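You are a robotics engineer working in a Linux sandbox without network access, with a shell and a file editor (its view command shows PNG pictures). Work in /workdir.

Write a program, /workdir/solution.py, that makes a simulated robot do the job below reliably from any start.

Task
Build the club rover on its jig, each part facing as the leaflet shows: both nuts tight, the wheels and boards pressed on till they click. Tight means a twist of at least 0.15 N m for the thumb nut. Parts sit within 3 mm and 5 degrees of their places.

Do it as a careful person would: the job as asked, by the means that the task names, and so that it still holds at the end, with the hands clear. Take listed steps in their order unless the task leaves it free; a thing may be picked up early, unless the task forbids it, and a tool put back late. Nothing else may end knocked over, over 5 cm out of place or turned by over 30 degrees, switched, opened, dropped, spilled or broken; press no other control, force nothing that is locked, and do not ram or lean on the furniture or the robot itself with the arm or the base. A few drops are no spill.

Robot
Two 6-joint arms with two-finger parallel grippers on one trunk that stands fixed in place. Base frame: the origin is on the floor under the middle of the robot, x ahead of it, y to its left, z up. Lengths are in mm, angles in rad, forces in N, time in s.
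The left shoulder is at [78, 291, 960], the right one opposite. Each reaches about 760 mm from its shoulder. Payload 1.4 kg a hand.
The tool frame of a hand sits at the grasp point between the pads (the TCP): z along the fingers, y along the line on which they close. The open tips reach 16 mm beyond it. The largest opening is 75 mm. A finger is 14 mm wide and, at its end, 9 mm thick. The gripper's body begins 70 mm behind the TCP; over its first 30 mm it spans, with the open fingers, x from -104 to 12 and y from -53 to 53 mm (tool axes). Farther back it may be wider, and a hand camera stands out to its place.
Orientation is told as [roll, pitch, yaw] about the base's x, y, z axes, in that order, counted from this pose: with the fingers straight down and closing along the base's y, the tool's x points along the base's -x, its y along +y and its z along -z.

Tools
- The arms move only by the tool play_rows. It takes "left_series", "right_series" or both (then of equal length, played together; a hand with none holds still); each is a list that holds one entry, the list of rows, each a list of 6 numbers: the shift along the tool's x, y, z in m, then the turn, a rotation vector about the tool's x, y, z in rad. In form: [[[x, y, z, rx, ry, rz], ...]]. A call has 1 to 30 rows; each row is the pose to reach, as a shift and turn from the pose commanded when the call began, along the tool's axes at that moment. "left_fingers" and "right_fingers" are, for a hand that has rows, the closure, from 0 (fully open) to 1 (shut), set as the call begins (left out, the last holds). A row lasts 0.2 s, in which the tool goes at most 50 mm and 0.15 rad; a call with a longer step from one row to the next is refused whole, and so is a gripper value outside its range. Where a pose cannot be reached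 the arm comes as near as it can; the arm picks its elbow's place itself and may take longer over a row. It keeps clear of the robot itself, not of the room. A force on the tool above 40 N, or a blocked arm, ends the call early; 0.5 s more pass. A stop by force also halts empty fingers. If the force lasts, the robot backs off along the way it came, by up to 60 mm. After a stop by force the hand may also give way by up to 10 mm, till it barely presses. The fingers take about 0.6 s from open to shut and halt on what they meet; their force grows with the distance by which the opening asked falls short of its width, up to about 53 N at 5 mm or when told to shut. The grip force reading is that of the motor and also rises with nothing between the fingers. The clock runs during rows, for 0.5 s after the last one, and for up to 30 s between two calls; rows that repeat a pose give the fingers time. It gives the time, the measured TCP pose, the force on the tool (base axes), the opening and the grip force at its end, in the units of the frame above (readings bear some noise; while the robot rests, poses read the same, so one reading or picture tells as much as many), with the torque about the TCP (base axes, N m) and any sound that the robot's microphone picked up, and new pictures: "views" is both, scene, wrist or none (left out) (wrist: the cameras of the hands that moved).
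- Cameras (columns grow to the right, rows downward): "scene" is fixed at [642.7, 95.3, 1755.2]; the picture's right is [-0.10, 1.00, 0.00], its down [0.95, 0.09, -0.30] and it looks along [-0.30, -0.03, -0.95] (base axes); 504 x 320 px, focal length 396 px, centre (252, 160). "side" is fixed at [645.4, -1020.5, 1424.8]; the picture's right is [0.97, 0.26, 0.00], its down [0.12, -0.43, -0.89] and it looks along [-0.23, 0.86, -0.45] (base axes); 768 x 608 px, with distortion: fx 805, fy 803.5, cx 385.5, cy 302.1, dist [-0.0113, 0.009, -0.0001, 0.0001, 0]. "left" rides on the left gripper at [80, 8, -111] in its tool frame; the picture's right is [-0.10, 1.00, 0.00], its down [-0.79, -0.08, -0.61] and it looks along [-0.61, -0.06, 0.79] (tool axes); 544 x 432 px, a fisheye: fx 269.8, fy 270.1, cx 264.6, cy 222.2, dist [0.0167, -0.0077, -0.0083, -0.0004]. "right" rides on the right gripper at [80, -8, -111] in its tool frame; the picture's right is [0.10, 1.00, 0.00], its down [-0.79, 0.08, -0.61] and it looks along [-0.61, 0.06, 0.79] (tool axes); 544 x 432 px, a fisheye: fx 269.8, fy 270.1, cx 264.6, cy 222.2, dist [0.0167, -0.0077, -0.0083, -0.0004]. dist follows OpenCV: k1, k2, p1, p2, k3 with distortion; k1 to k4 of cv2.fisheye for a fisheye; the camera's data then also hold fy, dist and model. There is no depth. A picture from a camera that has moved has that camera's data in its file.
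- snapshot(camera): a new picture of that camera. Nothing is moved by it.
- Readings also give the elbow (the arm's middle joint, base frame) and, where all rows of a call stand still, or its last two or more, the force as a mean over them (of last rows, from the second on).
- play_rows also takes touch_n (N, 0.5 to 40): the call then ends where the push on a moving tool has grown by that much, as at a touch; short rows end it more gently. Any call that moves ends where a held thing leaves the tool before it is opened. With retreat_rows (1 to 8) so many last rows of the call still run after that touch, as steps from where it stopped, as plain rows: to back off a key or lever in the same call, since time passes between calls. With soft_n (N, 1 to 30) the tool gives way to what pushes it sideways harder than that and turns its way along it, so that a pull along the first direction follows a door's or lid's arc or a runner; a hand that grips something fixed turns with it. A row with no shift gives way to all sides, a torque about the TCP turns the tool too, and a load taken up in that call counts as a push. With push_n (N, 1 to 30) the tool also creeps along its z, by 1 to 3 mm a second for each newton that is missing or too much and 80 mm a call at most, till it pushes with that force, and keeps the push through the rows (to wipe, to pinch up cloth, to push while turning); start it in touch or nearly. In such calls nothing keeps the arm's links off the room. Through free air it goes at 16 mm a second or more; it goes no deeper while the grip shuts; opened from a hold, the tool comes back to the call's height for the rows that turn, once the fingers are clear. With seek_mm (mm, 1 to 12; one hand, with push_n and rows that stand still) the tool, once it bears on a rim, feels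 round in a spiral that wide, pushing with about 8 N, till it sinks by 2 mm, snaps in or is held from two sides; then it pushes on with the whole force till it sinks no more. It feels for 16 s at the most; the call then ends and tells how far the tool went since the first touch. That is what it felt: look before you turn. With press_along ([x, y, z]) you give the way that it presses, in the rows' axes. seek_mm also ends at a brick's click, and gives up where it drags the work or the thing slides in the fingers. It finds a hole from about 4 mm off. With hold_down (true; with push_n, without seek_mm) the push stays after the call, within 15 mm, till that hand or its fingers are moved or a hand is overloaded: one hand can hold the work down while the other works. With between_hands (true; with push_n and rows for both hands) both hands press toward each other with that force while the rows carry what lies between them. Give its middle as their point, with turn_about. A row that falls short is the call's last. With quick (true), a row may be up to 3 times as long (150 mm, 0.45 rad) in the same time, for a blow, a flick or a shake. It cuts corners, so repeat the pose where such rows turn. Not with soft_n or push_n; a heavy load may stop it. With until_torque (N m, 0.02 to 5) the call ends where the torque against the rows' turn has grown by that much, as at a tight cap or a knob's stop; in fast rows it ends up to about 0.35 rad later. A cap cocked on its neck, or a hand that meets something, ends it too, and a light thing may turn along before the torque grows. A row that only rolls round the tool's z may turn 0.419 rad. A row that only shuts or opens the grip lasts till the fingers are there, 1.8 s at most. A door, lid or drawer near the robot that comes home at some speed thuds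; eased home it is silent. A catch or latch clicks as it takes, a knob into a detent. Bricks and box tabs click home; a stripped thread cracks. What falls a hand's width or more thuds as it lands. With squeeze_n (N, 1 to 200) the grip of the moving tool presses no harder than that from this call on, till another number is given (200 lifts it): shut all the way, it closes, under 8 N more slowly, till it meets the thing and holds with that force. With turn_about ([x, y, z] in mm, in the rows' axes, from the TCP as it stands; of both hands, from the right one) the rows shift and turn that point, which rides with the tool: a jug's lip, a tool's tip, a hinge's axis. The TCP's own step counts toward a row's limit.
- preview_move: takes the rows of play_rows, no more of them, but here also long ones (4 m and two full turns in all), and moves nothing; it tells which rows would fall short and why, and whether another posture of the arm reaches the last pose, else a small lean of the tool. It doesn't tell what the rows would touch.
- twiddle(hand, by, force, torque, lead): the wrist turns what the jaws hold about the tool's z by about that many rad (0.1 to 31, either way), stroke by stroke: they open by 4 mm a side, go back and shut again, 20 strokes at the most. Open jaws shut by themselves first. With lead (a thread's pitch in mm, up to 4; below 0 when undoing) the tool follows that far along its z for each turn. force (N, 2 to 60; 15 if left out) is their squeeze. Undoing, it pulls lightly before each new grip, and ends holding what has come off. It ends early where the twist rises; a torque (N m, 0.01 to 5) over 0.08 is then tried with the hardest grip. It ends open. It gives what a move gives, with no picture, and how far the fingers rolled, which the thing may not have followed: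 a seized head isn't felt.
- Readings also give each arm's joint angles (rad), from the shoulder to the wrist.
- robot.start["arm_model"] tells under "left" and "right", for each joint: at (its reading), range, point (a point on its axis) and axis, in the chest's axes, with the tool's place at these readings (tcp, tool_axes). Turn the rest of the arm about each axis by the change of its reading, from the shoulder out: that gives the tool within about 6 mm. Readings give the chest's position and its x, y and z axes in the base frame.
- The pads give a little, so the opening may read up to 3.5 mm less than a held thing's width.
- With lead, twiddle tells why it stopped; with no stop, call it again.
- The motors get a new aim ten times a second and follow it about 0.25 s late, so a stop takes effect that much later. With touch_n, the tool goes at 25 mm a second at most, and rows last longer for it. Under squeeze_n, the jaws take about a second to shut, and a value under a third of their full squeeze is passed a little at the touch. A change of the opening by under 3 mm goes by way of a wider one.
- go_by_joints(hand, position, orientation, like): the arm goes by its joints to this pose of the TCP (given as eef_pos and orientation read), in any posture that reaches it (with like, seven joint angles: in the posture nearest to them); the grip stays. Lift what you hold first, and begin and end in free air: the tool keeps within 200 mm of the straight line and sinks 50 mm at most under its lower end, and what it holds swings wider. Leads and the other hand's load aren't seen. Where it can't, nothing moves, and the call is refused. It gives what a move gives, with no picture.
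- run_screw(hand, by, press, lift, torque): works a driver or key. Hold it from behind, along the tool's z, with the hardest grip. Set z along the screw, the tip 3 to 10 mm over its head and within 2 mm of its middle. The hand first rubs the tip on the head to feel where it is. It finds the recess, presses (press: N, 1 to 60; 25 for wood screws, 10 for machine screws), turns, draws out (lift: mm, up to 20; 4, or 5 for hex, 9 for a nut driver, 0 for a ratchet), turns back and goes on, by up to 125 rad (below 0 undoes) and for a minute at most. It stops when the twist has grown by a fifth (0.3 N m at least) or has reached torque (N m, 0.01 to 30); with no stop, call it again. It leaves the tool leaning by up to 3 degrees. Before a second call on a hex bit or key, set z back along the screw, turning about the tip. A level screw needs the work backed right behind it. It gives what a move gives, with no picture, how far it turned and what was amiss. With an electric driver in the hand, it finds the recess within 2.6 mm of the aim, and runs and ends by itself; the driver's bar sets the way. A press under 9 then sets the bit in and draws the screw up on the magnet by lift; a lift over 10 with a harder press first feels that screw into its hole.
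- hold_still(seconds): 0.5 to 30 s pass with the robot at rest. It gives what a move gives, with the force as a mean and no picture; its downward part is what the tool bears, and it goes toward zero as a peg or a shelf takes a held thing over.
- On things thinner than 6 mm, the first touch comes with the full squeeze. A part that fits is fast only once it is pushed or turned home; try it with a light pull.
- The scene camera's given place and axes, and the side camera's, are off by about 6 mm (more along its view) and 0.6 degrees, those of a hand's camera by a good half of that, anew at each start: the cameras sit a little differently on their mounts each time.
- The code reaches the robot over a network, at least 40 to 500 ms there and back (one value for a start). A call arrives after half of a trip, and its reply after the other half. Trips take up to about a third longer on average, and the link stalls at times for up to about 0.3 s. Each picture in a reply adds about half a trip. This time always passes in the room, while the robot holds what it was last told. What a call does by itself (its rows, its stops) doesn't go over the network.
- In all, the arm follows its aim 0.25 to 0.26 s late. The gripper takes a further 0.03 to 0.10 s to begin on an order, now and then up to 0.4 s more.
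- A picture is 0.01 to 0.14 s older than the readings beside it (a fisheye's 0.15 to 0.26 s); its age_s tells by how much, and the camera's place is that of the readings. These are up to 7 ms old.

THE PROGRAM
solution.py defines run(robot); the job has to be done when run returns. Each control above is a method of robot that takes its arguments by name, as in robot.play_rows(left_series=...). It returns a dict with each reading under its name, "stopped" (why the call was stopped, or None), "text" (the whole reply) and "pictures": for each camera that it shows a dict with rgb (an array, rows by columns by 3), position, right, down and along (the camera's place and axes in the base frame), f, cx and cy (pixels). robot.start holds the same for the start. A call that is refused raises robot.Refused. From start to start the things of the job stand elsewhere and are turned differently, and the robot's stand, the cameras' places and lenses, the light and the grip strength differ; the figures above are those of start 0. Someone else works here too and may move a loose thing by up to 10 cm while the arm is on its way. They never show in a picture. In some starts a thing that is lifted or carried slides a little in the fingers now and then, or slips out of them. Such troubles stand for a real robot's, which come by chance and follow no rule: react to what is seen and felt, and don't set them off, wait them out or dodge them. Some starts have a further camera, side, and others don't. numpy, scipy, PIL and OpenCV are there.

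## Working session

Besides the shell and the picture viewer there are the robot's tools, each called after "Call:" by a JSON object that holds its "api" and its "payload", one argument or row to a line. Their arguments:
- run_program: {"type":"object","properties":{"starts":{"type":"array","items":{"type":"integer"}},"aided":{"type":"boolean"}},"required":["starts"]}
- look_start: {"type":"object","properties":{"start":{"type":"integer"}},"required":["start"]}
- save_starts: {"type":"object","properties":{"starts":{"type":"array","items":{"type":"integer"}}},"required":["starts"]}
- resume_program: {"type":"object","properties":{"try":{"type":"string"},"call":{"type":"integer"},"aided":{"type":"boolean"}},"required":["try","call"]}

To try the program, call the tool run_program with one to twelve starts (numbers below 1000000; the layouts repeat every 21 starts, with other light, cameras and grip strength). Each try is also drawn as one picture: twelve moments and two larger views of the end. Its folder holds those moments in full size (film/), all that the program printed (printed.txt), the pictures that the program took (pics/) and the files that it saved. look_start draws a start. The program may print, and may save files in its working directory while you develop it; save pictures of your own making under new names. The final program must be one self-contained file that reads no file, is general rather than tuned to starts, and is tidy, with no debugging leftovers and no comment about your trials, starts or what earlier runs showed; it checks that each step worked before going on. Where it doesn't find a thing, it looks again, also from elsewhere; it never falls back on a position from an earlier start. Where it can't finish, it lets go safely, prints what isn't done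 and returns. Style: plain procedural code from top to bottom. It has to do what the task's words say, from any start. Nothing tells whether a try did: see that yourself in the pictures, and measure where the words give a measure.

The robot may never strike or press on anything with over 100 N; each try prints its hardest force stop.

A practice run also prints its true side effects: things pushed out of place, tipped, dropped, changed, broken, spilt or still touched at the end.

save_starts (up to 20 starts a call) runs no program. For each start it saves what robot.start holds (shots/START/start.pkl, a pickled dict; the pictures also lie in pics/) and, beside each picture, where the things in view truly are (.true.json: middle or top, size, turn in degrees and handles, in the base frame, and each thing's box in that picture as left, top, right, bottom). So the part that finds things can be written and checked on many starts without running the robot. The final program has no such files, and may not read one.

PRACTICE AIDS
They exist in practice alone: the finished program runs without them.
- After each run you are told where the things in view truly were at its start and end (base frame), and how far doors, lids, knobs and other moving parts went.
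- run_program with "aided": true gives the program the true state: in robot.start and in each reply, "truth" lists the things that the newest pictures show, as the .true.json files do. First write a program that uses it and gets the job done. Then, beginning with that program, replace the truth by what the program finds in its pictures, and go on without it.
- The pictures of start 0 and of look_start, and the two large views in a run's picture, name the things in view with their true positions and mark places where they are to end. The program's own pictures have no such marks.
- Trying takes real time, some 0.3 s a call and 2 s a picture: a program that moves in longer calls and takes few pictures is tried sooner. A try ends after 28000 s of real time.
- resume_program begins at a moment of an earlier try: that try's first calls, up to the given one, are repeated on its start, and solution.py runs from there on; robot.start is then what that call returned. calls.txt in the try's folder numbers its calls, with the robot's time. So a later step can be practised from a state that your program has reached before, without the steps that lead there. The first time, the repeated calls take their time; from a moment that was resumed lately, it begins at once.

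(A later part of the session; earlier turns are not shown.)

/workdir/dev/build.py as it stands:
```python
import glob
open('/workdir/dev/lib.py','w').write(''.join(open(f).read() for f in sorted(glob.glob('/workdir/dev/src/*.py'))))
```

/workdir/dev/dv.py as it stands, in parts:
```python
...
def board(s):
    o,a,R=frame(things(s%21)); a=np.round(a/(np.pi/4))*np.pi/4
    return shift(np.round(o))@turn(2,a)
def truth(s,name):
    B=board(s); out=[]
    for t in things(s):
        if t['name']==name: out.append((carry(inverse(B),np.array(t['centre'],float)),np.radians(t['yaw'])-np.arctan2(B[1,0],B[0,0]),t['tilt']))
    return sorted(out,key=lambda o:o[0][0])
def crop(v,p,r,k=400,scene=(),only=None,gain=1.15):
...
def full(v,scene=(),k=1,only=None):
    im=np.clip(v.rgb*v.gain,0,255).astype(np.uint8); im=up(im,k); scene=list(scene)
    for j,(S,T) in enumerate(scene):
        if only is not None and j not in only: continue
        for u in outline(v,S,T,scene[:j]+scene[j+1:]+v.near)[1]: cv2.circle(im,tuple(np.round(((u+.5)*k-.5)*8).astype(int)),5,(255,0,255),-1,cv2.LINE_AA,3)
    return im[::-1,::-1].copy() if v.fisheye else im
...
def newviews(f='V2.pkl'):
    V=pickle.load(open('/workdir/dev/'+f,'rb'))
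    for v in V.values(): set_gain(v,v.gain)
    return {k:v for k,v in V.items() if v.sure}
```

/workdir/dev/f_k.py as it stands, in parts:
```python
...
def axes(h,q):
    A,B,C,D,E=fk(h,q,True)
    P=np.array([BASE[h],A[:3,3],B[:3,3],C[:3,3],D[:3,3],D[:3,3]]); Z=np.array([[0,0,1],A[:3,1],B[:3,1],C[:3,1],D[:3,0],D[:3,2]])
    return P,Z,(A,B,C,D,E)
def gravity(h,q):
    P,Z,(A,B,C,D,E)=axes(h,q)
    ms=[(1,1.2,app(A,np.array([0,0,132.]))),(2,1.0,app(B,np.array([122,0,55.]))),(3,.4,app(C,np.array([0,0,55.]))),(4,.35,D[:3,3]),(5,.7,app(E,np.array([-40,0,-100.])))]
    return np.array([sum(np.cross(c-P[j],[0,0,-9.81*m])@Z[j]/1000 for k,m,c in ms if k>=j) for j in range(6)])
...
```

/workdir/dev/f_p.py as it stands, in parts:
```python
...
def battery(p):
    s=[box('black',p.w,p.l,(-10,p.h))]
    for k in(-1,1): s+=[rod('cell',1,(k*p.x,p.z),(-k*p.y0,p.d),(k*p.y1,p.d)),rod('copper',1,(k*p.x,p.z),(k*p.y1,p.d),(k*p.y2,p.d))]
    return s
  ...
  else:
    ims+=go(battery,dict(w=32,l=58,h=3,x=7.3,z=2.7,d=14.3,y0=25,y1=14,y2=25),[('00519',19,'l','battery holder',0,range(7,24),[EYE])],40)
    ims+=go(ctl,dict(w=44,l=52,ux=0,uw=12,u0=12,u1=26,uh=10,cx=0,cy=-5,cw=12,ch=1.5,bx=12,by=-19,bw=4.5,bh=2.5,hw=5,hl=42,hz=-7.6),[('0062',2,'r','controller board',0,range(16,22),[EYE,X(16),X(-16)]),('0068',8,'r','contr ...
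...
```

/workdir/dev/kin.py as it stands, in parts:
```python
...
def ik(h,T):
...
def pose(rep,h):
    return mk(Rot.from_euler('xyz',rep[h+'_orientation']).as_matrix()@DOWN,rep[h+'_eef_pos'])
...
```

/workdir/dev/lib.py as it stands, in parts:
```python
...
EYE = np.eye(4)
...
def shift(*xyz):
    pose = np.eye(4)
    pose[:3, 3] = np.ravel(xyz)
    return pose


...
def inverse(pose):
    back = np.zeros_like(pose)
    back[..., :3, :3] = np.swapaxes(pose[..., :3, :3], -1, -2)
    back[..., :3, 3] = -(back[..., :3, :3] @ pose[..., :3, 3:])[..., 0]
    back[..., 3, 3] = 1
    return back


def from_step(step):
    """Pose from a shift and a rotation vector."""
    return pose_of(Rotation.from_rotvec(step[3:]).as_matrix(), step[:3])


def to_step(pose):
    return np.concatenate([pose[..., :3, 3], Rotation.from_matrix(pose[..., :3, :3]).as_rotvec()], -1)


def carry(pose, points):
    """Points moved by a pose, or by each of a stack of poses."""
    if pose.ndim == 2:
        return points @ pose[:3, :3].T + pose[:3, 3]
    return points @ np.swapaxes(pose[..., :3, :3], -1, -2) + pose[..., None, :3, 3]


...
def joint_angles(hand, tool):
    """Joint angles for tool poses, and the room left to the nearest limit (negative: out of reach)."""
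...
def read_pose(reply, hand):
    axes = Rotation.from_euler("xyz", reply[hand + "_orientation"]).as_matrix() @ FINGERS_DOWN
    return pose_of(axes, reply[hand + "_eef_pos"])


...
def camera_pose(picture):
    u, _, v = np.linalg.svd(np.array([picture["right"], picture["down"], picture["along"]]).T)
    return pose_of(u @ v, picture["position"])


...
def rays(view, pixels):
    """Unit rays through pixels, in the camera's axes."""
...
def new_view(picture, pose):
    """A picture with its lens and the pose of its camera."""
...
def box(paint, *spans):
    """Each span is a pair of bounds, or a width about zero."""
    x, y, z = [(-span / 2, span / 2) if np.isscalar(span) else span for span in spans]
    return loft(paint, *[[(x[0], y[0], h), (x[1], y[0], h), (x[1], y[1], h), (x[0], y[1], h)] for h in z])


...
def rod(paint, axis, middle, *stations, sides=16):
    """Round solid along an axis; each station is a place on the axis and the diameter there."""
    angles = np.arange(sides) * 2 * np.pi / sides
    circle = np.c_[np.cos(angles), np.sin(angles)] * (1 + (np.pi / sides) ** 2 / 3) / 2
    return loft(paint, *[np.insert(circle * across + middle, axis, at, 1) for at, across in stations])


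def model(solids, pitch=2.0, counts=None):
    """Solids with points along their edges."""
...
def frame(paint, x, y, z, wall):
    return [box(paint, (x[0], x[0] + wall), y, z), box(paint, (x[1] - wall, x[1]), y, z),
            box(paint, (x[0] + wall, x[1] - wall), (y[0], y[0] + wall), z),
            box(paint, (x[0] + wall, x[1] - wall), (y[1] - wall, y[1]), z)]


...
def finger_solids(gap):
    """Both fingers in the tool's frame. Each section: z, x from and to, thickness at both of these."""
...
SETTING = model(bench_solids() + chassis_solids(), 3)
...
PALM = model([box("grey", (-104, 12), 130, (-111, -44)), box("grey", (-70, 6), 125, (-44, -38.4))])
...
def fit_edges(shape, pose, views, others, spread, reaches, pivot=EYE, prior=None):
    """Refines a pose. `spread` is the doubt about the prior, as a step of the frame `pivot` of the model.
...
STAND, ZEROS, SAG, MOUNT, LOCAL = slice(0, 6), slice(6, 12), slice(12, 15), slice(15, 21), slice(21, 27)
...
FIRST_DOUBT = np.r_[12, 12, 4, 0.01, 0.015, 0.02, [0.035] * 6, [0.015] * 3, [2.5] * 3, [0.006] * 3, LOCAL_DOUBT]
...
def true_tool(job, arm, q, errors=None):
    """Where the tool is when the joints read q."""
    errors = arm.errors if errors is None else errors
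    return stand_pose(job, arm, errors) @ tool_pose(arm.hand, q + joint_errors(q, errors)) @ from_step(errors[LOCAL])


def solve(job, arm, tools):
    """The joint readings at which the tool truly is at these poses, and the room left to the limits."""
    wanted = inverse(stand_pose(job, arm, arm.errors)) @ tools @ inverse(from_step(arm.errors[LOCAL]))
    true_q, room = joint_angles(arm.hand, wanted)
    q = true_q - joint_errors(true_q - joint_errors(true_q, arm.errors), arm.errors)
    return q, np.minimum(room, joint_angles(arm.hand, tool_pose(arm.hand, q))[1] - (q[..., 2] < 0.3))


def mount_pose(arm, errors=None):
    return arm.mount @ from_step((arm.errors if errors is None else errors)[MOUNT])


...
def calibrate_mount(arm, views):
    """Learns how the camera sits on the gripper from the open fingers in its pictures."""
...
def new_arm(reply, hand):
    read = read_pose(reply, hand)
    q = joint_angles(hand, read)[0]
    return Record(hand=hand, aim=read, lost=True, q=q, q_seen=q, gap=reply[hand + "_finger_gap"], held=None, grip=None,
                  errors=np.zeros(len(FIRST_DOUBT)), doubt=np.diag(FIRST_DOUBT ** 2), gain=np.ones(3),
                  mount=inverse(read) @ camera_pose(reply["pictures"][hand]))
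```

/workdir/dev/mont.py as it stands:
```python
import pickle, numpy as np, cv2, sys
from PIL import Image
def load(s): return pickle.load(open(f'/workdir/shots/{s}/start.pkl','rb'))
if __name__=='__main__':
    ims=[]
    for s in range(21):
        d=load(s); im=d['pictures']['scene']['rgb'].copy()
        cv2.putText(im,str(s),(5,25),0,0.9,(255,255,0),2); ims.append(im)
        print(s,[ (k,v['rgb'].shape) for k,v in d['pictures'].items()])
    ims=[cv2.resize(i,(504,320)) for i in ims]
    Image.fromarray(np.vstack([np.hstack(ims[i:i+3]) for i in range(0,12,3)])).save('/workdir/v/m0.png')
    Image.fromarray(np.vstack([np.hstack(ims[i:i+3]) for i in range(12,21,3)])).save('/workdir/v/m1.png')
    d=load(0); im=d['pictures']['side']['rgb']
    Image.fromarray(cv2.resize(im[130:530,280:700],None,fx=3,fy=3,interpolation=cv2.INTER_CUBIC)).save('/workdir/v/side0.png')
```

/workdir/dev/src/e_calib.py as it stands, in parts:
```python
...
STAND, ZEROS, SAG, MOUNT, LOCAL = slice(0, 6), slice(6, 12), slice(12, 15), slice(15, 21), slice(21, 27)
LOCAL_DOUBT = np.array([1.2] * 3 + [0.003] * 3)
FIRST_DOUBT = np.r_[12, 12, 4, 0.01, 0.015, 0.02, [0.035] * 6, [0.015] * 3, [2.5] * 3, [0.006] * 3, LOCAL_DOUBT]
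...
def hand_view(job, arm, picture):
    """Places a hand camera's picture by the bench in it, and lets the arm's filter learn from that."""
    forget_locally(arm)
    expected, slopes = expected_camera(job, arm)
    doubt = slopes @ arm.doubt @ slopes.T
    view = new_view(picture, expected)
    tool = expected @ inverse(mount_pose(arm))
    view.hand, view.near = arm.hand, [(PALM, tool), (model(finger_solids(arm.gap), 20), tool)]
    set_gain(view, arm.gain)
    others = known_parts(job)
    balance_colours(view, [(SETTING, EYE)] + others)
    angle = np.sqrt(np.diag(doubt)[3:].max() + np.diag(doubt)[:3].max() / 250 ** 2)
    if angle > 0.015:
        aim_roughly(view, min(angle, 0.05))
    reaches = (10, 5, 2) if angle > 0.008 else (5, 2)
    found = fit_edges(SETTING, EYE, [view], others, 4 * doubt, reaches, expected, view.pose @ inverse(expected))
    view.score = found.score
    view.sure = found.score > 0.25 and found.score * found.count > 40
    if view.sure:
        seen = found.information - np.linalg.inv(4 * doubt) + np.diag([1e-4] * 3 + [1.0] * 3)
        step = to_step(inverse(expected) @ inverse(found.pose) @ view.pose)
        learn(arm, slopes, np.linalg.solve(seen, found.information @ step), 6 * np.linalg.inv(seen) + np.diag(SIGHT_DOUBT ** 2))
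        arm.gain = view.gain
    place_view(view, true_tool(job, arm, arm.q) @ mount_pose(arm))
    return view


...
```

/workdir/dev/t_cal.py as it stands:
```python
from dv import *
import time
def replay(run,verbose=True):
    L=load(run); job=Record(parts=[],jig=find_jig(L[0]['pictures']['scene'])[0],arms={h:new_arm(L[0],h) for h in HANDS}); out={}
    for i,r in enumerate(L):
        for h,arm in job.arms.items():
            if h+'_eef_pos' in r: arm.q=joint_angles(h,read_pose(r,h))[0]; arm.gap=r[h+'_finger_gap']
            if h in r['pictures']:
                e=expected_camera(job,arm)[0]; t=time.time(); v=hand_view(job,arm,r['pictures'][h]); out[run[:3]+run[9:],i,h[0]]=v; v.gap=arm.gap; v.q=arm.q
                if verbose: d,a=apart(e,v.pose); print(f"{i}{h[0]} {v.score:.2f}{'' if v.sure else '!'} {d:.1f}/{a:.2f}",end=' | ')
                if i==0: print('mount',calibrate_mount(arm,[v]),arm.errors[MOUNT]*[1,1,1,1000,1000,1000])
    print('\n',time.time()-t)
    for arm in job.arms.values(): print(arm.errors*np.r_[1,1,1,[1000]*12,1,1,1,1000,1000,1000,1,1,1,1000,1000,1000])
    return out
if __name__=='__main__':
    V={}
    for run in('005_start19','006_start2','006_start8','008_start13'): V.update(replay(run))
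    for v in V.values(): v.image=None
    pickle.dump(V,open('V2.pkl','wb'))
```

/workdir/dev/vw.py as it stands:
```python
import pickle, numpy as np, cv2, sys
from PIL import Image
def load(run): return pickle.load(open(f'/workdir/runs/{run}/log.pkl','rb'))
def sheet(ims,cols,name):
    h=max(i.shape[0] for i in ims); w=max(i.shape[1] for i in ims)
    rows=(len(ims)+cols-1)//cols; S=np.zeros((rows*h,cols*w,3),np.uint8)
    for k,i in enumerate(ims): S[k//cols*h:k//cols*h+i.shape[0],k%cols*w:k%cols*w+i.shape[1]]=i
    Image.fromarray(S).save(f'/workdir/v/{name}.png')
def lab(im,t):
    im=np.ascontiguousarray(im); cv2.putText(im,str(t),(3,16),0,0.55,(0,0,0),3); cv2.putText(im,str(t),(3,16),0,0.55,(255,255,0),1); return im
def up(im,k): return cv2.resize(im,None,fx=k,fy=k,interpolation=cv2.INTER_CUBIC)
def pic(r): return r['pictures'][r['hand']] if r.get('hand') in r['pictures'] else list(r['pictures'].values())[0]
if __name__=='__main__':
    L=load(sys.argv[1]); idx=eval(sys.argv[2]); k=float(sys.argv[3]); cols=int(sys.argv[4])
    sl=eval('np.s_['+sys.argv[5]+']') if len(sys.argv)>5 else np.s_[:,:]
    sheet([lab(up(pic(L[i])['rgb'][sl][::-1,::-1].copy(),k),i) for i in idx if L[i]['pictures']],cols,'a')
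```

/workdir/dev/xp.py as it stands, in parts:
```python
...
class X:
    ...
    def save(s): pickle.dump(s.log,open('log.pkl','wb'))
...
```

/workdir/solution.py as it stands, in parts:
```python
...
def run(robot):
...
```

View /workdir/v/a.png

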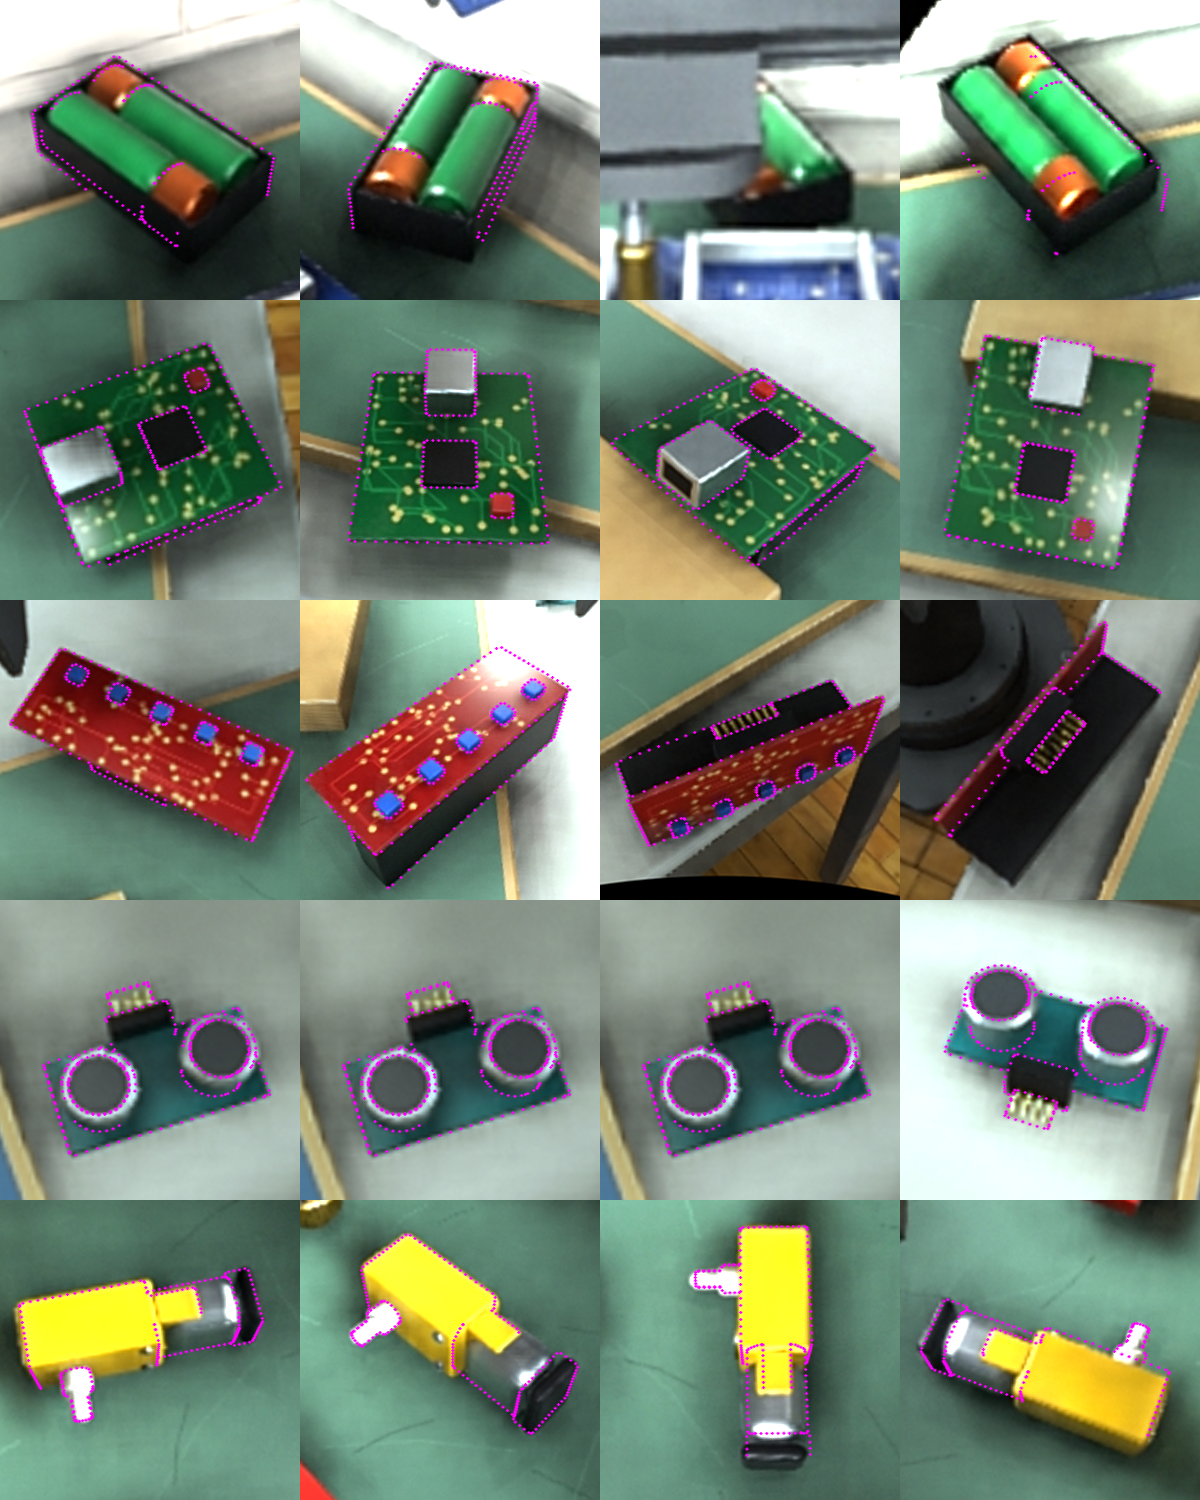

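```bash
cd /workdir/dev; export OMP_NUM_THREADS=1 OPENBLAS_NUM_THREADS=1; cat > t_cal2.py <<'E'
from dv import *
import f_k
V=newviews()
for run,name,h in(('00519','005_start19','left'),('0062','006_start2','right'),('0068','006_start8','right')):
    L=load(name); job=Record(parts=[],jig=board(int(run[3:]))); arm=new_arm(L[0],h); rows=[]
    print(calibrate_mount(arm,[V[run,0,h[0]]]),arm.errors[MOUNT],np.sqrt(np.diag(arm.doubt))[MOUNT]*[1,1,1,1e3,1e3,1e3])
    for (r,i,hh),v in V.items():
        if r==run and hh==h[0] and v.score>.42:
            f=fit_edges(SETTING,EYE,[v],[],(20,20,20,.1,.1,.1),(4,2,2),v.pose); C=inverse(f.pose)@v.pose
            cov=np.linalg.inv(f.information); qp=joint_angles(h,read_pose(L[max(i-1,0)],h))[0] if h+'_eef_pos' in L[max(i-1,0)] else v.q
            rows.append((i,v.q,C,cov,f_k.gravity(h,v.q),np.sign(v.q-qp)))
    for mode in range(5):
        def res(x,raw=False):
            out=[]
            for i,q,C,cov,g,sg in rows:
                e=np.r_[x[:21],np.zeros(6)]; dq=np.zeros(6)
                if mode>0: e[SAG]=0; dq=x[21:27]*g
                if mode>1: dq=dq+x[27:33]*np.tanh(g/.05)
                if mode>2: dq=dq+x[33:39]*sg
                T=true_tool(job,arm,q+dq,e)@mount_pose(arm,e)
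                if mode>3: T=shift(0,0,x[39]*g[1])@from_step(np.r_[0,0,0,0,0,0])@T
                d=to_step(inverse(T)@C); out.append(d*[1,1,1,1e3,1e3,1e3] if raw else np.linalg.solve(np.linalg.cholesky(cov+np.diag(np.r_[[.2]*3,[.0005]*3]**2)),d))
            return np.array(out) if raw else np.r_[np.ravel(out),x[:21]/FIRST_DOUBT[:21],x[21:39]/.02,x[39]]
        r=least_squares(res,np.zeros(40),loss='soft_l1',x_scale=np.r_[FIRST_DOUBT[:21],[.01]*18,1]); e=res(r.x,True)
        print(run,len(rows),mode,'cost',round(r.cost),'rms',np.sqrt((e**2).mean(0)),'mount',r.x[MOUNT]*[1,1,1,1e3,1e3,1e3],'stand',r.x[3:6]*1e3)
        if mode==3: print('   ',(r.x[21:39]*1e3).round(1))
        if mode==3 and run=='00519':
            for row,d in list(zip(rows,e))[::2]: print('    ',row[0],d.round(1),(np.sqrt(np.diag(row[3]))*[1,1,1,1e3,1e3,1e3]).round(1))
E
python3 t_cal2.py
```

```text
True [ 1.96  3.75 -4.32 -0.    0.   -0.  ] [0.62 0.56 0.46 3.73 3.81 2.92]
00519 43 0 cost 373 rms [0.81 0.93 0.71 3.67 3.04 2.78] mount [-0.39  4.17  3.12  0.14  0.61 -0.03] stand [ -2.28 -30.29   1.64]
00519 43 1 cost 354 rms [0.82 0.88 0.65 2.83 3.   2.59] mount [-0.44  2.94  4.3  -0.82  0.64  0.03] stand [ -1.75 -30.26   1.71]
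00519 43 2 cost 349 rms [0.8  0.88 0.63 2.81 2.98 2.62] mount [-0.43  3.02  4.3  -0.98  0.75  0.11] stand [ -1.67 -30.22   1.67]
00519 43 3 cost 270 rms [0.76 0.85 0.57 2.77 2.61 2.47] mount [-0.34  3.42  3.99 -1.09  0.74  0.01] stand [ -1.99 -30.19   1.64]
    [ 0.   0.5 -1.1  7.9 50.4  0.2  0.   5.9  2.2  0.1 -2.8  3.6 -1.4 -0.1  0.2 -0.6 -1.3 -0.9]
     0 [ 0.  -1.6 -0.1 -2.2  1.4 -0.8] [0.2 0.4 0.2 1.  0.5 0.3]
     7 [ 0.9  0.9  1.1  4.2 -4.6 -1.7] [0.1 0.2 0.2 1.  0.8 0.5]
     12 [ 0.6 -0.2  2.   3.1 -4.1 -2.5] [0.2 0.2 0.2 0.9 0.8 0.6]
     14 [-0.1  0.6 -0.3 -0.9  0.4  1.9] [0.1 0.2 0.1 0.9 0.6 0.4]
     16 [-0.  -0.2 -0.2 -0.8  2.2 -0.8] [0.1 0.2 0.1 0.9 0.5 0.4]
     18 [ 0.1 -0.6 -0.5 -2.4 -0.2  0.7] [0.1 0.1 0.1 0.7 0.5 0.4]
     24 [-0.9 -0.2  0.1 -1.9  0.7  1.9] [0.1 0.2 0.1 0.8 0.5 0.4]
     29 [-0.5 -0.3 -0.5 -0.   1.1  0.6] [0.1 0.3 0.1 0.9 0.4 0.3]
     32 [-0.2  0.1  0.1  1.5 -0.1  0.1] [0.2 0.3 0.2 1.3 0.6 0.6]
     34 [ 0.4  0.3  0.4 -1.1 -0.5 -1.5] [0.3 0.3 0.1 1.5 0.9 0.7]
     38 [-0.   0.6 -0.  -1.4 -0.7  1.7] [0.3 0.5 0.3 2.6 1.3 1.6]
     40 [ 0.1 -0.8  0.3 -4.   1.8 -0.8] [0.3 0.4 0.2 2.1 1.  0.7]
     42 [-1.5  0.8  0.2  3.2  7.6 -1.1] [0.8 0.5 0.4 2.5 3.5 0.8]
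     46 [ 0.5 -0.8 -0.4 -1.3 -1.1 -1.4] [0.2 0.2 0.2 0.9 0.7 0.5]
     49 [-0.8 -1.1  1.2 -2.   3.2  3.3] [0.4 0.6 0.2 2.3 1.3 1.2]
     54 [ 1.3  0.5  0.3  2.5 -4.7 -1.1] [0.2 0.2 0.1 0.9 0.6 0.5]
     56 [-0.7  0.2  0.3  1.1 -0.5  2.6] [0.4 0.4 0.2 2.  1.3 1.3]
     60 [-0.2 -0.6 -0.5 -0.8 -0.8 -0.7] [0.1 0.2 0.1 0.7 0.5 0.4]
     62 [ 1.3  0.1  0.   1.2 -3.   8.8] [0.3 0.4 0.2 1.5 1.2 0.7]
     65 [ 1.  -0.3 -0.7 -1.4  2.1 -6.4] [0.3 0.5 0.1 1.6 0.8 0.7]
     67 [-0.2  1.2  0.   4.  -0.1  0.4] [0.2 0.2 0.2 0.9 0.6 0.4]
     69 [-1.4 -1.7 -0.6 -3.9  3.4  3.9] [0.3 0.5 0.2 2.  1.  0.9]
00519 43 4 cost 268 rms [0.74 0.83 0.59 2.68 2.59 2.44] mount [-0.33  3.4   4.02 -1.18  0.77  0.02] stand [ -1.98 -30.47   1.59]
True [-3.85 -1.5   2.45 -0.   -0.    0.  ] [0.59 0.46 0.34 3.33 3.63 2.25]
0062 15 0 cost 107 rms [0.65 0.92 0.64 4.19 2.33 2.  ] mount [-4.29 -2.61  1.49 -9.25 -0.55  1.9 ] stand [ -4.66 -20.34  -1.88]
0062 15 1 cost 102 rms [0.67 0.93 0.62 4.17 2.29 1.98] mount [-4.3  -3.01  2.   -9.48 -0.68  1.79] stand [ -5.38 -20.57  -1.92]
0062 15 2 cost 100 rms [0.65 0.93 0.57 4.12 2.38 2.11] mount [-4.32 -3.04  2.07 -9.47 -0.65  1.81] stand [ -5.45 -20.78  -1.96]
0062 15 3 cost 79 rms [0.56 0.97 0.55 3.63 2.12 1.38] mount [-3.77 -2.05  1.77 -8.91  0.82  3.15] stand [ -4.8  -19.45  -1.59]
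    [-0.   1.4  0.8 -0.7 -3.1  0.2  0.  -0.   1.2  2.8  1.2  3.6 -2.  -0.   0.1 -2.4 -1.2 -0.1]
0062 15 4 cost 76 rms [0.61 0.95 0.56 3.73 2.04 1.47] mount [-3.88 -2.25  1.88 -8.44  0.43  2.81] stand [ -5.06 -18.99  -1.31]
True [-0.69  1.62 -1.86  0.    0.   -0.  ] [0.59 0.44 0.35 3.24 3.63 2.19]
0068 13 0 cost 86 rms [0.44 0.94 0.62 4.65 2.28 2.08] mount [-0.96  1.09 -2.38 -1.02  0.8   1.5 ] stand [ -2.93 -12.86   0.08]
0068 13 1 cost 82 rms [0.46 0.94 0.65 4.27 2.31 1.87] mount [-0.97  0.64 -2.11 -1.7   0.55  1.31] stand [ -3.   -12.27   0.08]
0068 13 2 cost 79 rms [0.42 0.95 0.59 3.84 2.35 2.  ] mount [-0.91  0.57 -2.09 -1.42  0.75  1.41] stand [ -2.19 -11.87  -0.01]
0068 13 3 cost 54 rms [0.47 0.89 0.51 3.29 1.6  1.02] mount [-0.85  0.94 -2.17 -1.78  0.98  1.49] stand [ -1.63 -11.62   0.19]
    [-0.   0.5  2.4 -3.2 -2.7  0.2  0.   1.3 -2.   3.6  2.6  3.6 -1.2 -0.1  0.6 -0.4 -1.1 -1.7]
0068 13 4 cost 52 rms [0.48 0.85 0.51 3.11 1.71 1.26] mount [-0.98  1.43 -2.62 -1.36  0.5   1.21] stand [-0.95 -9.59  0.28]
```

```bash
cd /workdir/dev; export OMP_NUM_THREADS=1 OPENBLAS_NUM_THREADS=1; cat > t_m.py <<'E'
from dv import *
V=newviews(); ims=[]
for run,name,h in(('00519','005_start19','left'),('0062','006_start2','right')):
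    L=load(name); vs=[(k,v) for k,v in V.items() if k[0]==run and k[2]==h[0]]
    for k,v in vs[::5]:
        arm=new_arm(L[0],h); arm.gap=v.gap; ok=calibrate_mount(arm,[v]); print(k,v.gap,ok,arm.errors[MOUNT]*[1,1,1,1e3,1e3,1e3])
        if len(ims)<6: w=Record(**{**vars(v),'pose':mount_pose(arm),'near':[(PALM,EYE)]}); ims.append(crop(w,(0,0,-8),62,400,[(model(finger_solids(v.gap)),EYE)],[0],1.6))
    arm=new_arm(L[0],h); calibrate_mount(arm,[v for k,v in vs[:8]]); print('all',arm.errors[MOUNT]*[1,1,1,1e3,1e3,1e3])
sheet(ims,3,'a')
E
python3 t_m.py
```

```text
('00519', 0, 'l') 75.1 True [ 1.96  3.75 -4.32 -3.86  0.9  -0.61]
('00519', 8, 'l') 75.1 True [-0.42  3.15  4.87 -1.21  0.32  1.96]
('00519', 13, 'l') 75.1 True [-0.41  3.22  4.72 -1.91  0.41  2.93]
('00519', 18, 'l') 75.1 True [-0.29  3.14  4.78 -1.41 -0.75  3.02]
('00519', 24, 'l') 75.1 True [-0.41  3.46  4.53 -1.59  0.22  1.  ]
('00519', 31, 'l') 75.1 True [-0.18  3.41  4.59 -2.78 -0.49  1.7 ]
('00519', 38, 'l') 75.1 True [-0.19  3.63  4.72 -0.41 -0.47  2.56]
('00519', 45, 'l') 75.1 True [-0.67  3.06  4.59 -1.62  1.82  5.8 ]
('00519', 52, 'l') 75.1 True [-0.64  3.26  4.54 -0.18  1.38  6.17]
('00519', 59, 'l') 75.1 True [-0.33  3.34  4.62 -1.48  0.16  2.54]
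('00519', 65, 'l') 75.1 True [-0.58  3.2   4.5  -1.08  1.14  4.59]
all [-0.31  3.26  5.08  0.2  -0.36  2.63]
('0062', 0, 'r') 75.1 True [-3.85 -1.5   2.45 -0.67 -1.7   1.63]
('0062', 8, 'r') 75.1 True [-3.75 -1.51  2.29 -0.69 -2.28  1.09]
('0062', 17, 'r') 75.1 True [-3.83 -1.7   2.59 -1.28 -1.91  0.99]
all [-3.87 -1.64  2.49 -1.55 -1.62  1.54]
```

View /workdir/v/a.png

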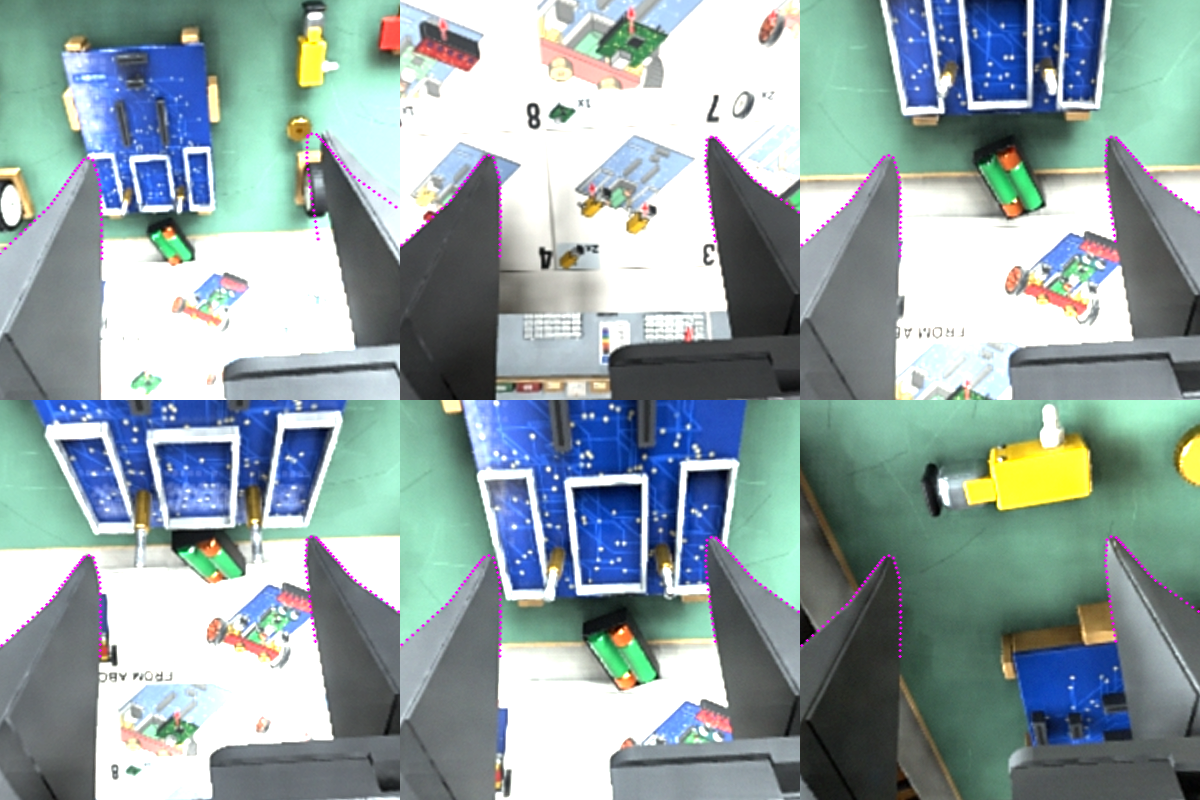

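```bash
cd /workdir/dev; export OMP_NUM_THREADS=1 OPENBLAS_NUM_THREADS=1; sed -i 's/6 \* np.linalg.inv(seen)/12 * np.linalg.inv(seen)/; s/np.array(\[1.2\] \* 3 + \[0.003\] \* 3)/np.array([0.8] * 3 + [0.0025] * 3)/' src/e_calib.py; python3 build.py
python3 - <<'E'
s=open('t_cal.py').read()
s=s.replace("    for i,r in enumerate(L):\n","    for h,arm in job.arms.items(): calibrate_mount(arm,[new_view(r['pictures'][h],EYE) for r in L if h in r['pictures'] and r.get(h+'_finger_gap',0)>74][:40:3])\n    for i,r in enumerate(L):\n",1)
s=s.replace("                if i==0: print('mount',calibrate_mount(arm,[v]),arm.errors[MOUNT]*[1,1,1,1000,1000,1000])\n","")
open('t_cal.py','w').write(s)
s=open('f_p.py').read()
s=s.replace("s=[box('black',p.w,p.l,(-10,p.h))]","s=[box('black',p.w,p.l,(-10,-2))]+frame('black',(-p.w/2,p.w/2),(-p.l/2,p.l/2),(-2,p.h),1.2)")
s=s.replace("from dv import *","from dv import *\nfrom lib import frame")
s=s.replace("range(7,24),[EYE])],40)","[*range(7,16),24,25,29],[EYE])],40)").replace("l=58,h=3,x=7.3,z=2.7","l=58,h=5,x=7.3,z=2.")
open('f_p.py','w').write(s)
E
python3 t_cal.py > /tmp/o; head -1 /tmp/o | cut -c1-1500;  python3 f_p.py a | grep -v "^\[" | grep -v " sd " ; cp ../v/a.png ../v/b.png;  python3 f_p.py b| grep -v "^\[" | grep -v " sd "; python3 -c "
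from PIL import Image
a=Image.open('/workdir/v/a.png'); b=Image.open('/workdir/v/b.png'); c=Image.new('RGB',(1200,600)); c.paste(a,(0,0)); c.paste(b.crop((0,0,1200,300)),(0,300)); c.save('/workdir/v/a.png')"
```

```text
0l 0.53 9.4/3.34 | 0r 0.48 2.9/3.60 | 1l 0.59 0.9/0.23 | 2l 0.17! 0.2/0.04 | 3l 0.19! 0.0/0.00 | 4l 0.37 2.5/0.68 | 5l 0.23! 0.3/0.07 | 6l 0.29 1.0/0.06 | 7l 0.44 1.9/0.10 | 8l 0.36 0.9/0.27 | 9l 0.38 0.7/0.08 | 10l 0.49 0.4/0.15 | 11l 0.39 0.8/0.13 | 12l 0.46 1.4/0.06 | 13l 0.57 1.3/0.17 | 14l 0.53 0.8/0.10 | 15l 0.57 1.0/0.17 | 16l 0.62 0.4/0.09 | 17l 0.59 0.3/0.06 | 18l 0.55 0.8/0.06 | 19l 0.63 1.4/0.27 | 20l 0.62 1.5/0.42 | 21l 0.62 1.0/0.27 | 22l 0.66 0.6/0.09 | 23l 0.54 0.7/0.28 | 24l 0.57 1.4/0.26 | 25l 0.58 1.2/0.19 | 26l 0.59 0.6/0.13 | 27l 0.64 0.9/0.12 | 28l 0.60 1.9/0.22 | 29l 0.59 0.9/0.19 | 31l 0.44 0.4/0.25 | 32l 0.54 0.7/0.16 | 33l 0.57 0.6/0.30 | 34l 0.54 0.9/0.21 | 35l 0.46 0.5/0.08 | 38l 0.64 0.7/0.05 | 39l 0.52 0.9/0.10 | 40l 0.61 0.8/0.14 | 41l 0.54 0.7/0.20 | 42l 0.57 0.5/0.09 | 45l 0.48 1.0/0.20 | 46l 0.53 0.9/0.18 | 47l 0.53 1.3/0.14 | 48l 0.35 1.2/0.08 | 49l 0.46 0.9/0.17 | 52l 0.41 1.5/0.23 | 53l 0.53 0.9/0.24 | 54l 0.55 0.3/0.32 | 55l 0.54 1.1/0.12 | 56l 0.45 0.9/0.22 | 59l 0.57 1.7/0.23 | 60l 0.50 2.0/0.31 | 61l 0.53 1.3/0.10 | 62l 0.51 0.4/0.22 | 63l 0.51 0.5/0.18 | 65l 0.57 0.5/0.33 | 66l 0.52 0.3/0.28 | 67l 0.53 1.0/0.05 | 68l 0.50 1.1/0.11 | 69l 0.57 0.7/0.19 | 
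gear motor 0.4 [-150.15  -74.85  759.25] [-177.08    0.24 -179.88] truth [-156.  -74.  761.] 170.0 90
rms 0.48 inl 0.5 w=18.5, y0=-2.0, h=20.0, cw=16.8, cs=2.9(±0.3), ch=16.6(±0.5), cy=-24.7, sw=8.2, sy=-14.2, sh=23.5(±0.5), kw=15.7, k0=-30.8, kh=16.1(±0.4), ay=20.9, d1=7.7, x1=15.3, d2=4.4, x2=23.0
motor clamp 0.56 [-260.64  -79.72  761.41] [-0.67 -0.19 -0.06] truth [-260.  -79.  762.] 0.0 0
rms 0.3 inl 0.55 l=108.0, w=22.0, h=8.2, x=27.0, d=6.3
drive wheel 0.62 [-161.06   64.4   776.92] [ -6.13  -0.71 180.  ] truth [-160.   65.  778.] 270.0 90
rms 0.45 inl 0.62 w=15.8, d=55.9, c=2.0, o=41.7, i=41.3
thumb nut 0.63 [-144.71    4.66  755.85] [ -2.49  -0.98 118.18] truth [-144.    5.  757.] 121.0 0
rms 0.38 inl 0.62 z0=-0.6(±0.3), d=22.6, c=0.2, e=13.0(±1.5), b=5.5
battery holder 0.55 [ -4.72 144.16 759.  ] [   0.31   -0.85 -156.93] truth [ -5. 144. 760.] 23.0 0
rms 0.36 inl 0.55 w=31.9, l=56.8, h=6.5(±0.3), x=7.6, z=2.3(±0.3), d=14.3, y0=24.3, y1=12.9, y2=24.4
controller board 0.48 [ 248.14 -163.29  764.47] [-0.11 -0.07 17.48] truth [ 248. -162.  762.] 17.0 0
controller board 0.44 [327.97 -50.45 768.74] [15.3  -0.03 89.79] truth [327. -50. 766.] 89.0 15
rms 0.35 inl 0.57 w=43.8, l=52.0, ux=0.0, uw=12.7, u0=10.0, u1=25.5, uh=9.0, cx=0.0, cy=-6.1, cw=12.9, ch=1.5, bx=12.0, by=-18.2, bw=4.6, bh=2.8, hw=7.4, hl=42.0, hz=-8.8
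line sensor 0.51 [ 341.33 -100.53  774.48] [-3.03 -0.06 43.53] truth [ 341. -100.  762.] 44.0 0
line sensor 0.43 [ 262.47 -203.02  754.12] [ 96.     0.18 -12.89] truth [ 265. -192.  754.] -13.0 90
rms 0.33 inl 0.61 l=75.7, w=28.7, sl=75.6, s0=-14.0, s1=-2.9, sz=-24.6, hl=24.0(±0.3), hy=10.5, hw=6.6(±0.3), hz=-8.6, pl=19.0, pz=-14.9, tp=14.0, tw=4.7, ty=-7.6, th=2.9
sonar module 0.56 [400.2   34.69 741.4 ] [-94.59  -0.62  85.36] truth [405.  34. 747.] 85.0 97
rms 0.38 inl 0.61 l=45.1, h=20.9, hl=13.9, hy=-1.8(±0.3), hw=6.5(±0.9), h0=-15.3, h1=-8.5(±0.3), pl=9.4, pz=-21.6, x=13.0, z=0.3, y=-12.2, d=14.9, m=12.3
```

View /workdir/v/a.png

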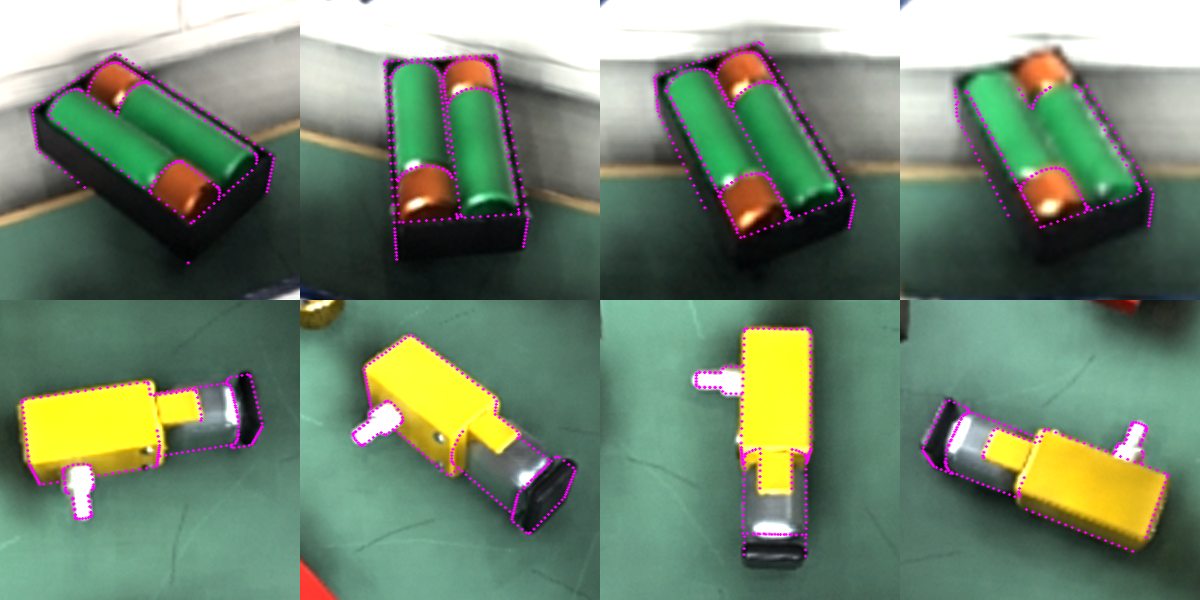

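```bash
cd /workdir/dev; export OMP_NUM_THREADS=1
python3 -c "
from xp import *
import f_k
L=pickle.load(open('/workdir/runs/009_start11/log.pkl','rb')); h='right'
X=[];Y=[]
for r in L[3:224]+L[227:]:
    q=ik(h,pose(r,h))[0]; P,Z,_=f_k.axes(h,q); p=pose(r,h)[:3,3]
    F=np.array(r.get(h+'_mean force',r[h+'_wrist_force']),float); T=np.array(r[h+'_wrist_torque'])
    X.append(q-ik(h,r['cmd'])[0]); Y.append([(np.cross((p-P[j])/1000,F)+T)@Z[j] for j in range(6)])
X=np.array(X);Y=np.array(Y)
for j in range(6):
    k=np.polyfit(X[:,j],Y[:,j],1); print(j,k,np.corrcoef(X[:,j],Y[:,j])[0,1].round(2),(Y[:,j]-np.polyval(k,X[:,j])).std().round(3))
print(np.c_[X[-6:]*1000,Y[-6:]])
print([k for k in L[-1] if k not in L[0]])
import glob
for f in glob.glob('/workdir/runs/00[3-8]*/log.pkl'):
    seen=set()
    for r in pickle.load(open(f,'rb')):
        for k in r:
            if k not in L[-1] and k not in L[0] and k not in seen and 'mean' not in k and 'allow' not in k: seen.add(k); print(f[14:25],repr(k),str(r[k])[:200],[l for l in r['text'].split('\n') if l.startswith(k[:10])][:1])
" | cut -c1-420 | head -24
python3 - <<'E'
from dv import *
from mont import load as ld
ims=[]
for s in(0,11,3):
    p=ld(s)['pictures']['side']; v=new_view(p,camera_pose(p))
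    S=model([box('grey',(-100,130),900,(850,890))]+[rod('white',2,(60,y),(890,70),(960,70)) for y in(-300,300)],8)
    ims.append(full(v,[(S,EYE)])[100:560,:400])
sheet(ims,3,'a')
E
```

```text
0 [31.09 -0.03] 0.17 0.318
1 [67.33 -0.1 ] 0.73 0.512
2 [16.82 -0.05] 0.11 0.996
3 [ 9.72 -0.02] 0.11 0.741
4 [ 7.14 -0.01] 0.27 0.107
5 [1.31 0.01] 0.05 0.084
[[  7.41 -21.26  -7.67  12.84 -16.03   6.76   0.32  -1.61  -0.61   0.15  -0.12   0.03]
 [  7.57 -25.95  -9.09  19.34 -15.05   6.94   0.5   -2.13  -1.     0.02  -0.2    0.01]
 [  6.77 -30.14  -9.79  24.14 -15.32   6.19   0.56  -2.01   0.14   0.8   -0.22   0.06]
 [  6.77 -34.78 -10.74  29.73 -15.32   6.19   0.4   -3.1   -0.9    0.43  -0.13   0.02]
 [  7.1  -39.6  -11.36  35.2  -15.2    6.5    0.36  -3.37  -1.27   0.27  -0.13   0.05]
 [  7.   -44.28 -12.74  41.26 -15.24   6.41   0.52  -3.48  -1.1    0.45  -0.18   0.01]]
['left_mean force', 'right_mean force', "right joints allow a turn about the tool's z of", 'hand', 'cmd']
004_start11 'truth' [{'name': 'battery holder', 'centre': [544.0, 262.0, 760.0], 'size': [32.0, 58.0, 20.0], 'yaw': 85.0, 'tilt': 0, 'foot_top_z': [750.0, 769.0]}, {'name': 'gear motor', 'centre': [451.0, 136.0, 761.0],  []
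004_start11 'left hand out of reach, approached as far as the arm can' row 5 (row 5: joint 4 at its end (1 is at the shoulder); short by 7.0 mm and 0.0 rad) ['left hand out of reach, approached as far as the arm can: row 5 (row 5: joint 4 at its end (1 is at the shoulder); short by 7.0 mm and 0.0 rad)']
006_start2/ 'truth' [{'name': 'battery holder', 'centre': [597.0, 331.0, 760.0], 'size': [32.0, 58.0, 20.0], 'yaw': 14.0, 'tilt': 0, 'foot_top_z': [750.0, 769.0]}, {'name': 'gear motor', 'centre': [451.0, 136.0, 761.0],  []
008_start13 'taken'  ['taken']
005_start19 'left hand out of reach, approached as far as the arm can' row 8 (row 8: the arm would meet the other arm; short by 8.0 mm and 0.017 rad) ['left hand out of reach, approached as far as the arm can: row 8 (row 8: the arm would meet the other arm; short by 8.0 mm and 0.017 rad)']
006_start8/ 'truth' [{'name': 'battery holder', 'centre': [580.0, 316.0, 760.0], 'size': [32.0, 58.0, 20.0], 'yaw': 104.0, 'tilt': 0, 'foot_top_z': [750.0, 769.0]}, {'name': 'gear motor', 'centre': [451.0, 136.0, 761.0], []
007_start11 'taken'  ['taken']
```

View /workdir/v/a.png

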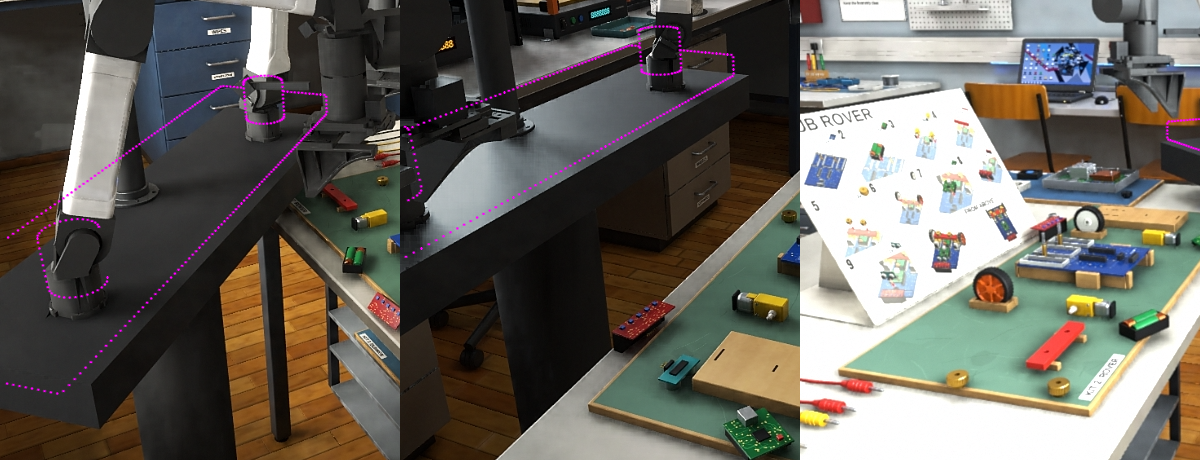

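```bash
cd /workdir/dev; export OMP_NUM_THREADS=1; python3 - <<'E'
from dv import *
from mont import load as ld
def on(s,u,z):
    p=ld(s)['pictures']['side']; v=new_view(p,camera_pose(p)); d=v.pose[:3,:3]@rays(v,np.array(u,float)); return v.pose[:3,3]+d*(z-v.pose[2,3])/d[2]
for z in(840,855,870):
    print(z,on(0,(77,405),z),on(0,(93,498),z),on(0,(263,235),z),on(0,(295,262),z),on(11,(350,176),z),on(11,(265,182),z),on(11,(100,330),z))
print(on(0,(97,527),810),on(0,(97,527),790))
# leaflet
for s in(3,0,11,19,15):
    print(s,[ (p.round(),np.degrees(a).round()) for p,a,t in truth(s,'rover leaflet')])
B=inverse(board(3))
print([carry(B,on(3,u,z)).round() for u,z in(((162,188),1005),((240,330),740),((72,427),740),((15,410),740))])
B=inverse(board(0))
print([carry(B,on(0,u,z)).round() for u,z in(((540,143),1005),((688,193),1005),((467,292),740),((598,372),740),((680,350),740))])
E
```

```text
840 [  37.2  -282.79  840.  ] [ 160.35 -437.13  840.  ] [ 41.1  328.11 840.  ] [147.46 221.35 840.  ] [147.79 489.37 840.  ] [ 14.03 387.52 840.  ] [ 163.65 -247.69  840.  ]
855 [  52.8  -301.71  855.  ] [ 172.79 -452.09  855.  ] [ 56.6  293.51 855.  ] [160.23 189.5  855.  ] [171.5  437.43 855.  ] [ 42.91 339.52 855.  ] [ 186.75 -271.14  855.  ]
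870 [  68.4  -320.63  870.  ] [ 185.24 -467.06  870.  ] [ 72.1  258.92 870.  ] [173.   157.64 870.  ] [195.22 385.49 870.  ] [ 71.8  291.51 870.  ] [ 209.85 -294.6   870.  ]
[ 166.94 -448.26  810.  ] [ 151.38 -429.64  790.  ]
3 [(array([-30., 276., 873.]), np.float64(-3.0))]
0 [(array([-40., 284., 873.]), np.float64(-7.0))]
11 []
19 [(array([-21., 287., 873.]), np.float64(0.0))]
15 []
[array([ 112.,  262., 1005.]), array([172., 163., 740.]), array([-254.,  182.,  740.]), array([-232.,  293.,  740.])]
[array([-209.,  332., 1005.]), array([ 139.,  345., 1005.]), array([-182.,  155.,  740.]), array([168., 166., 740.]), array([185., 337., 740.])]
```

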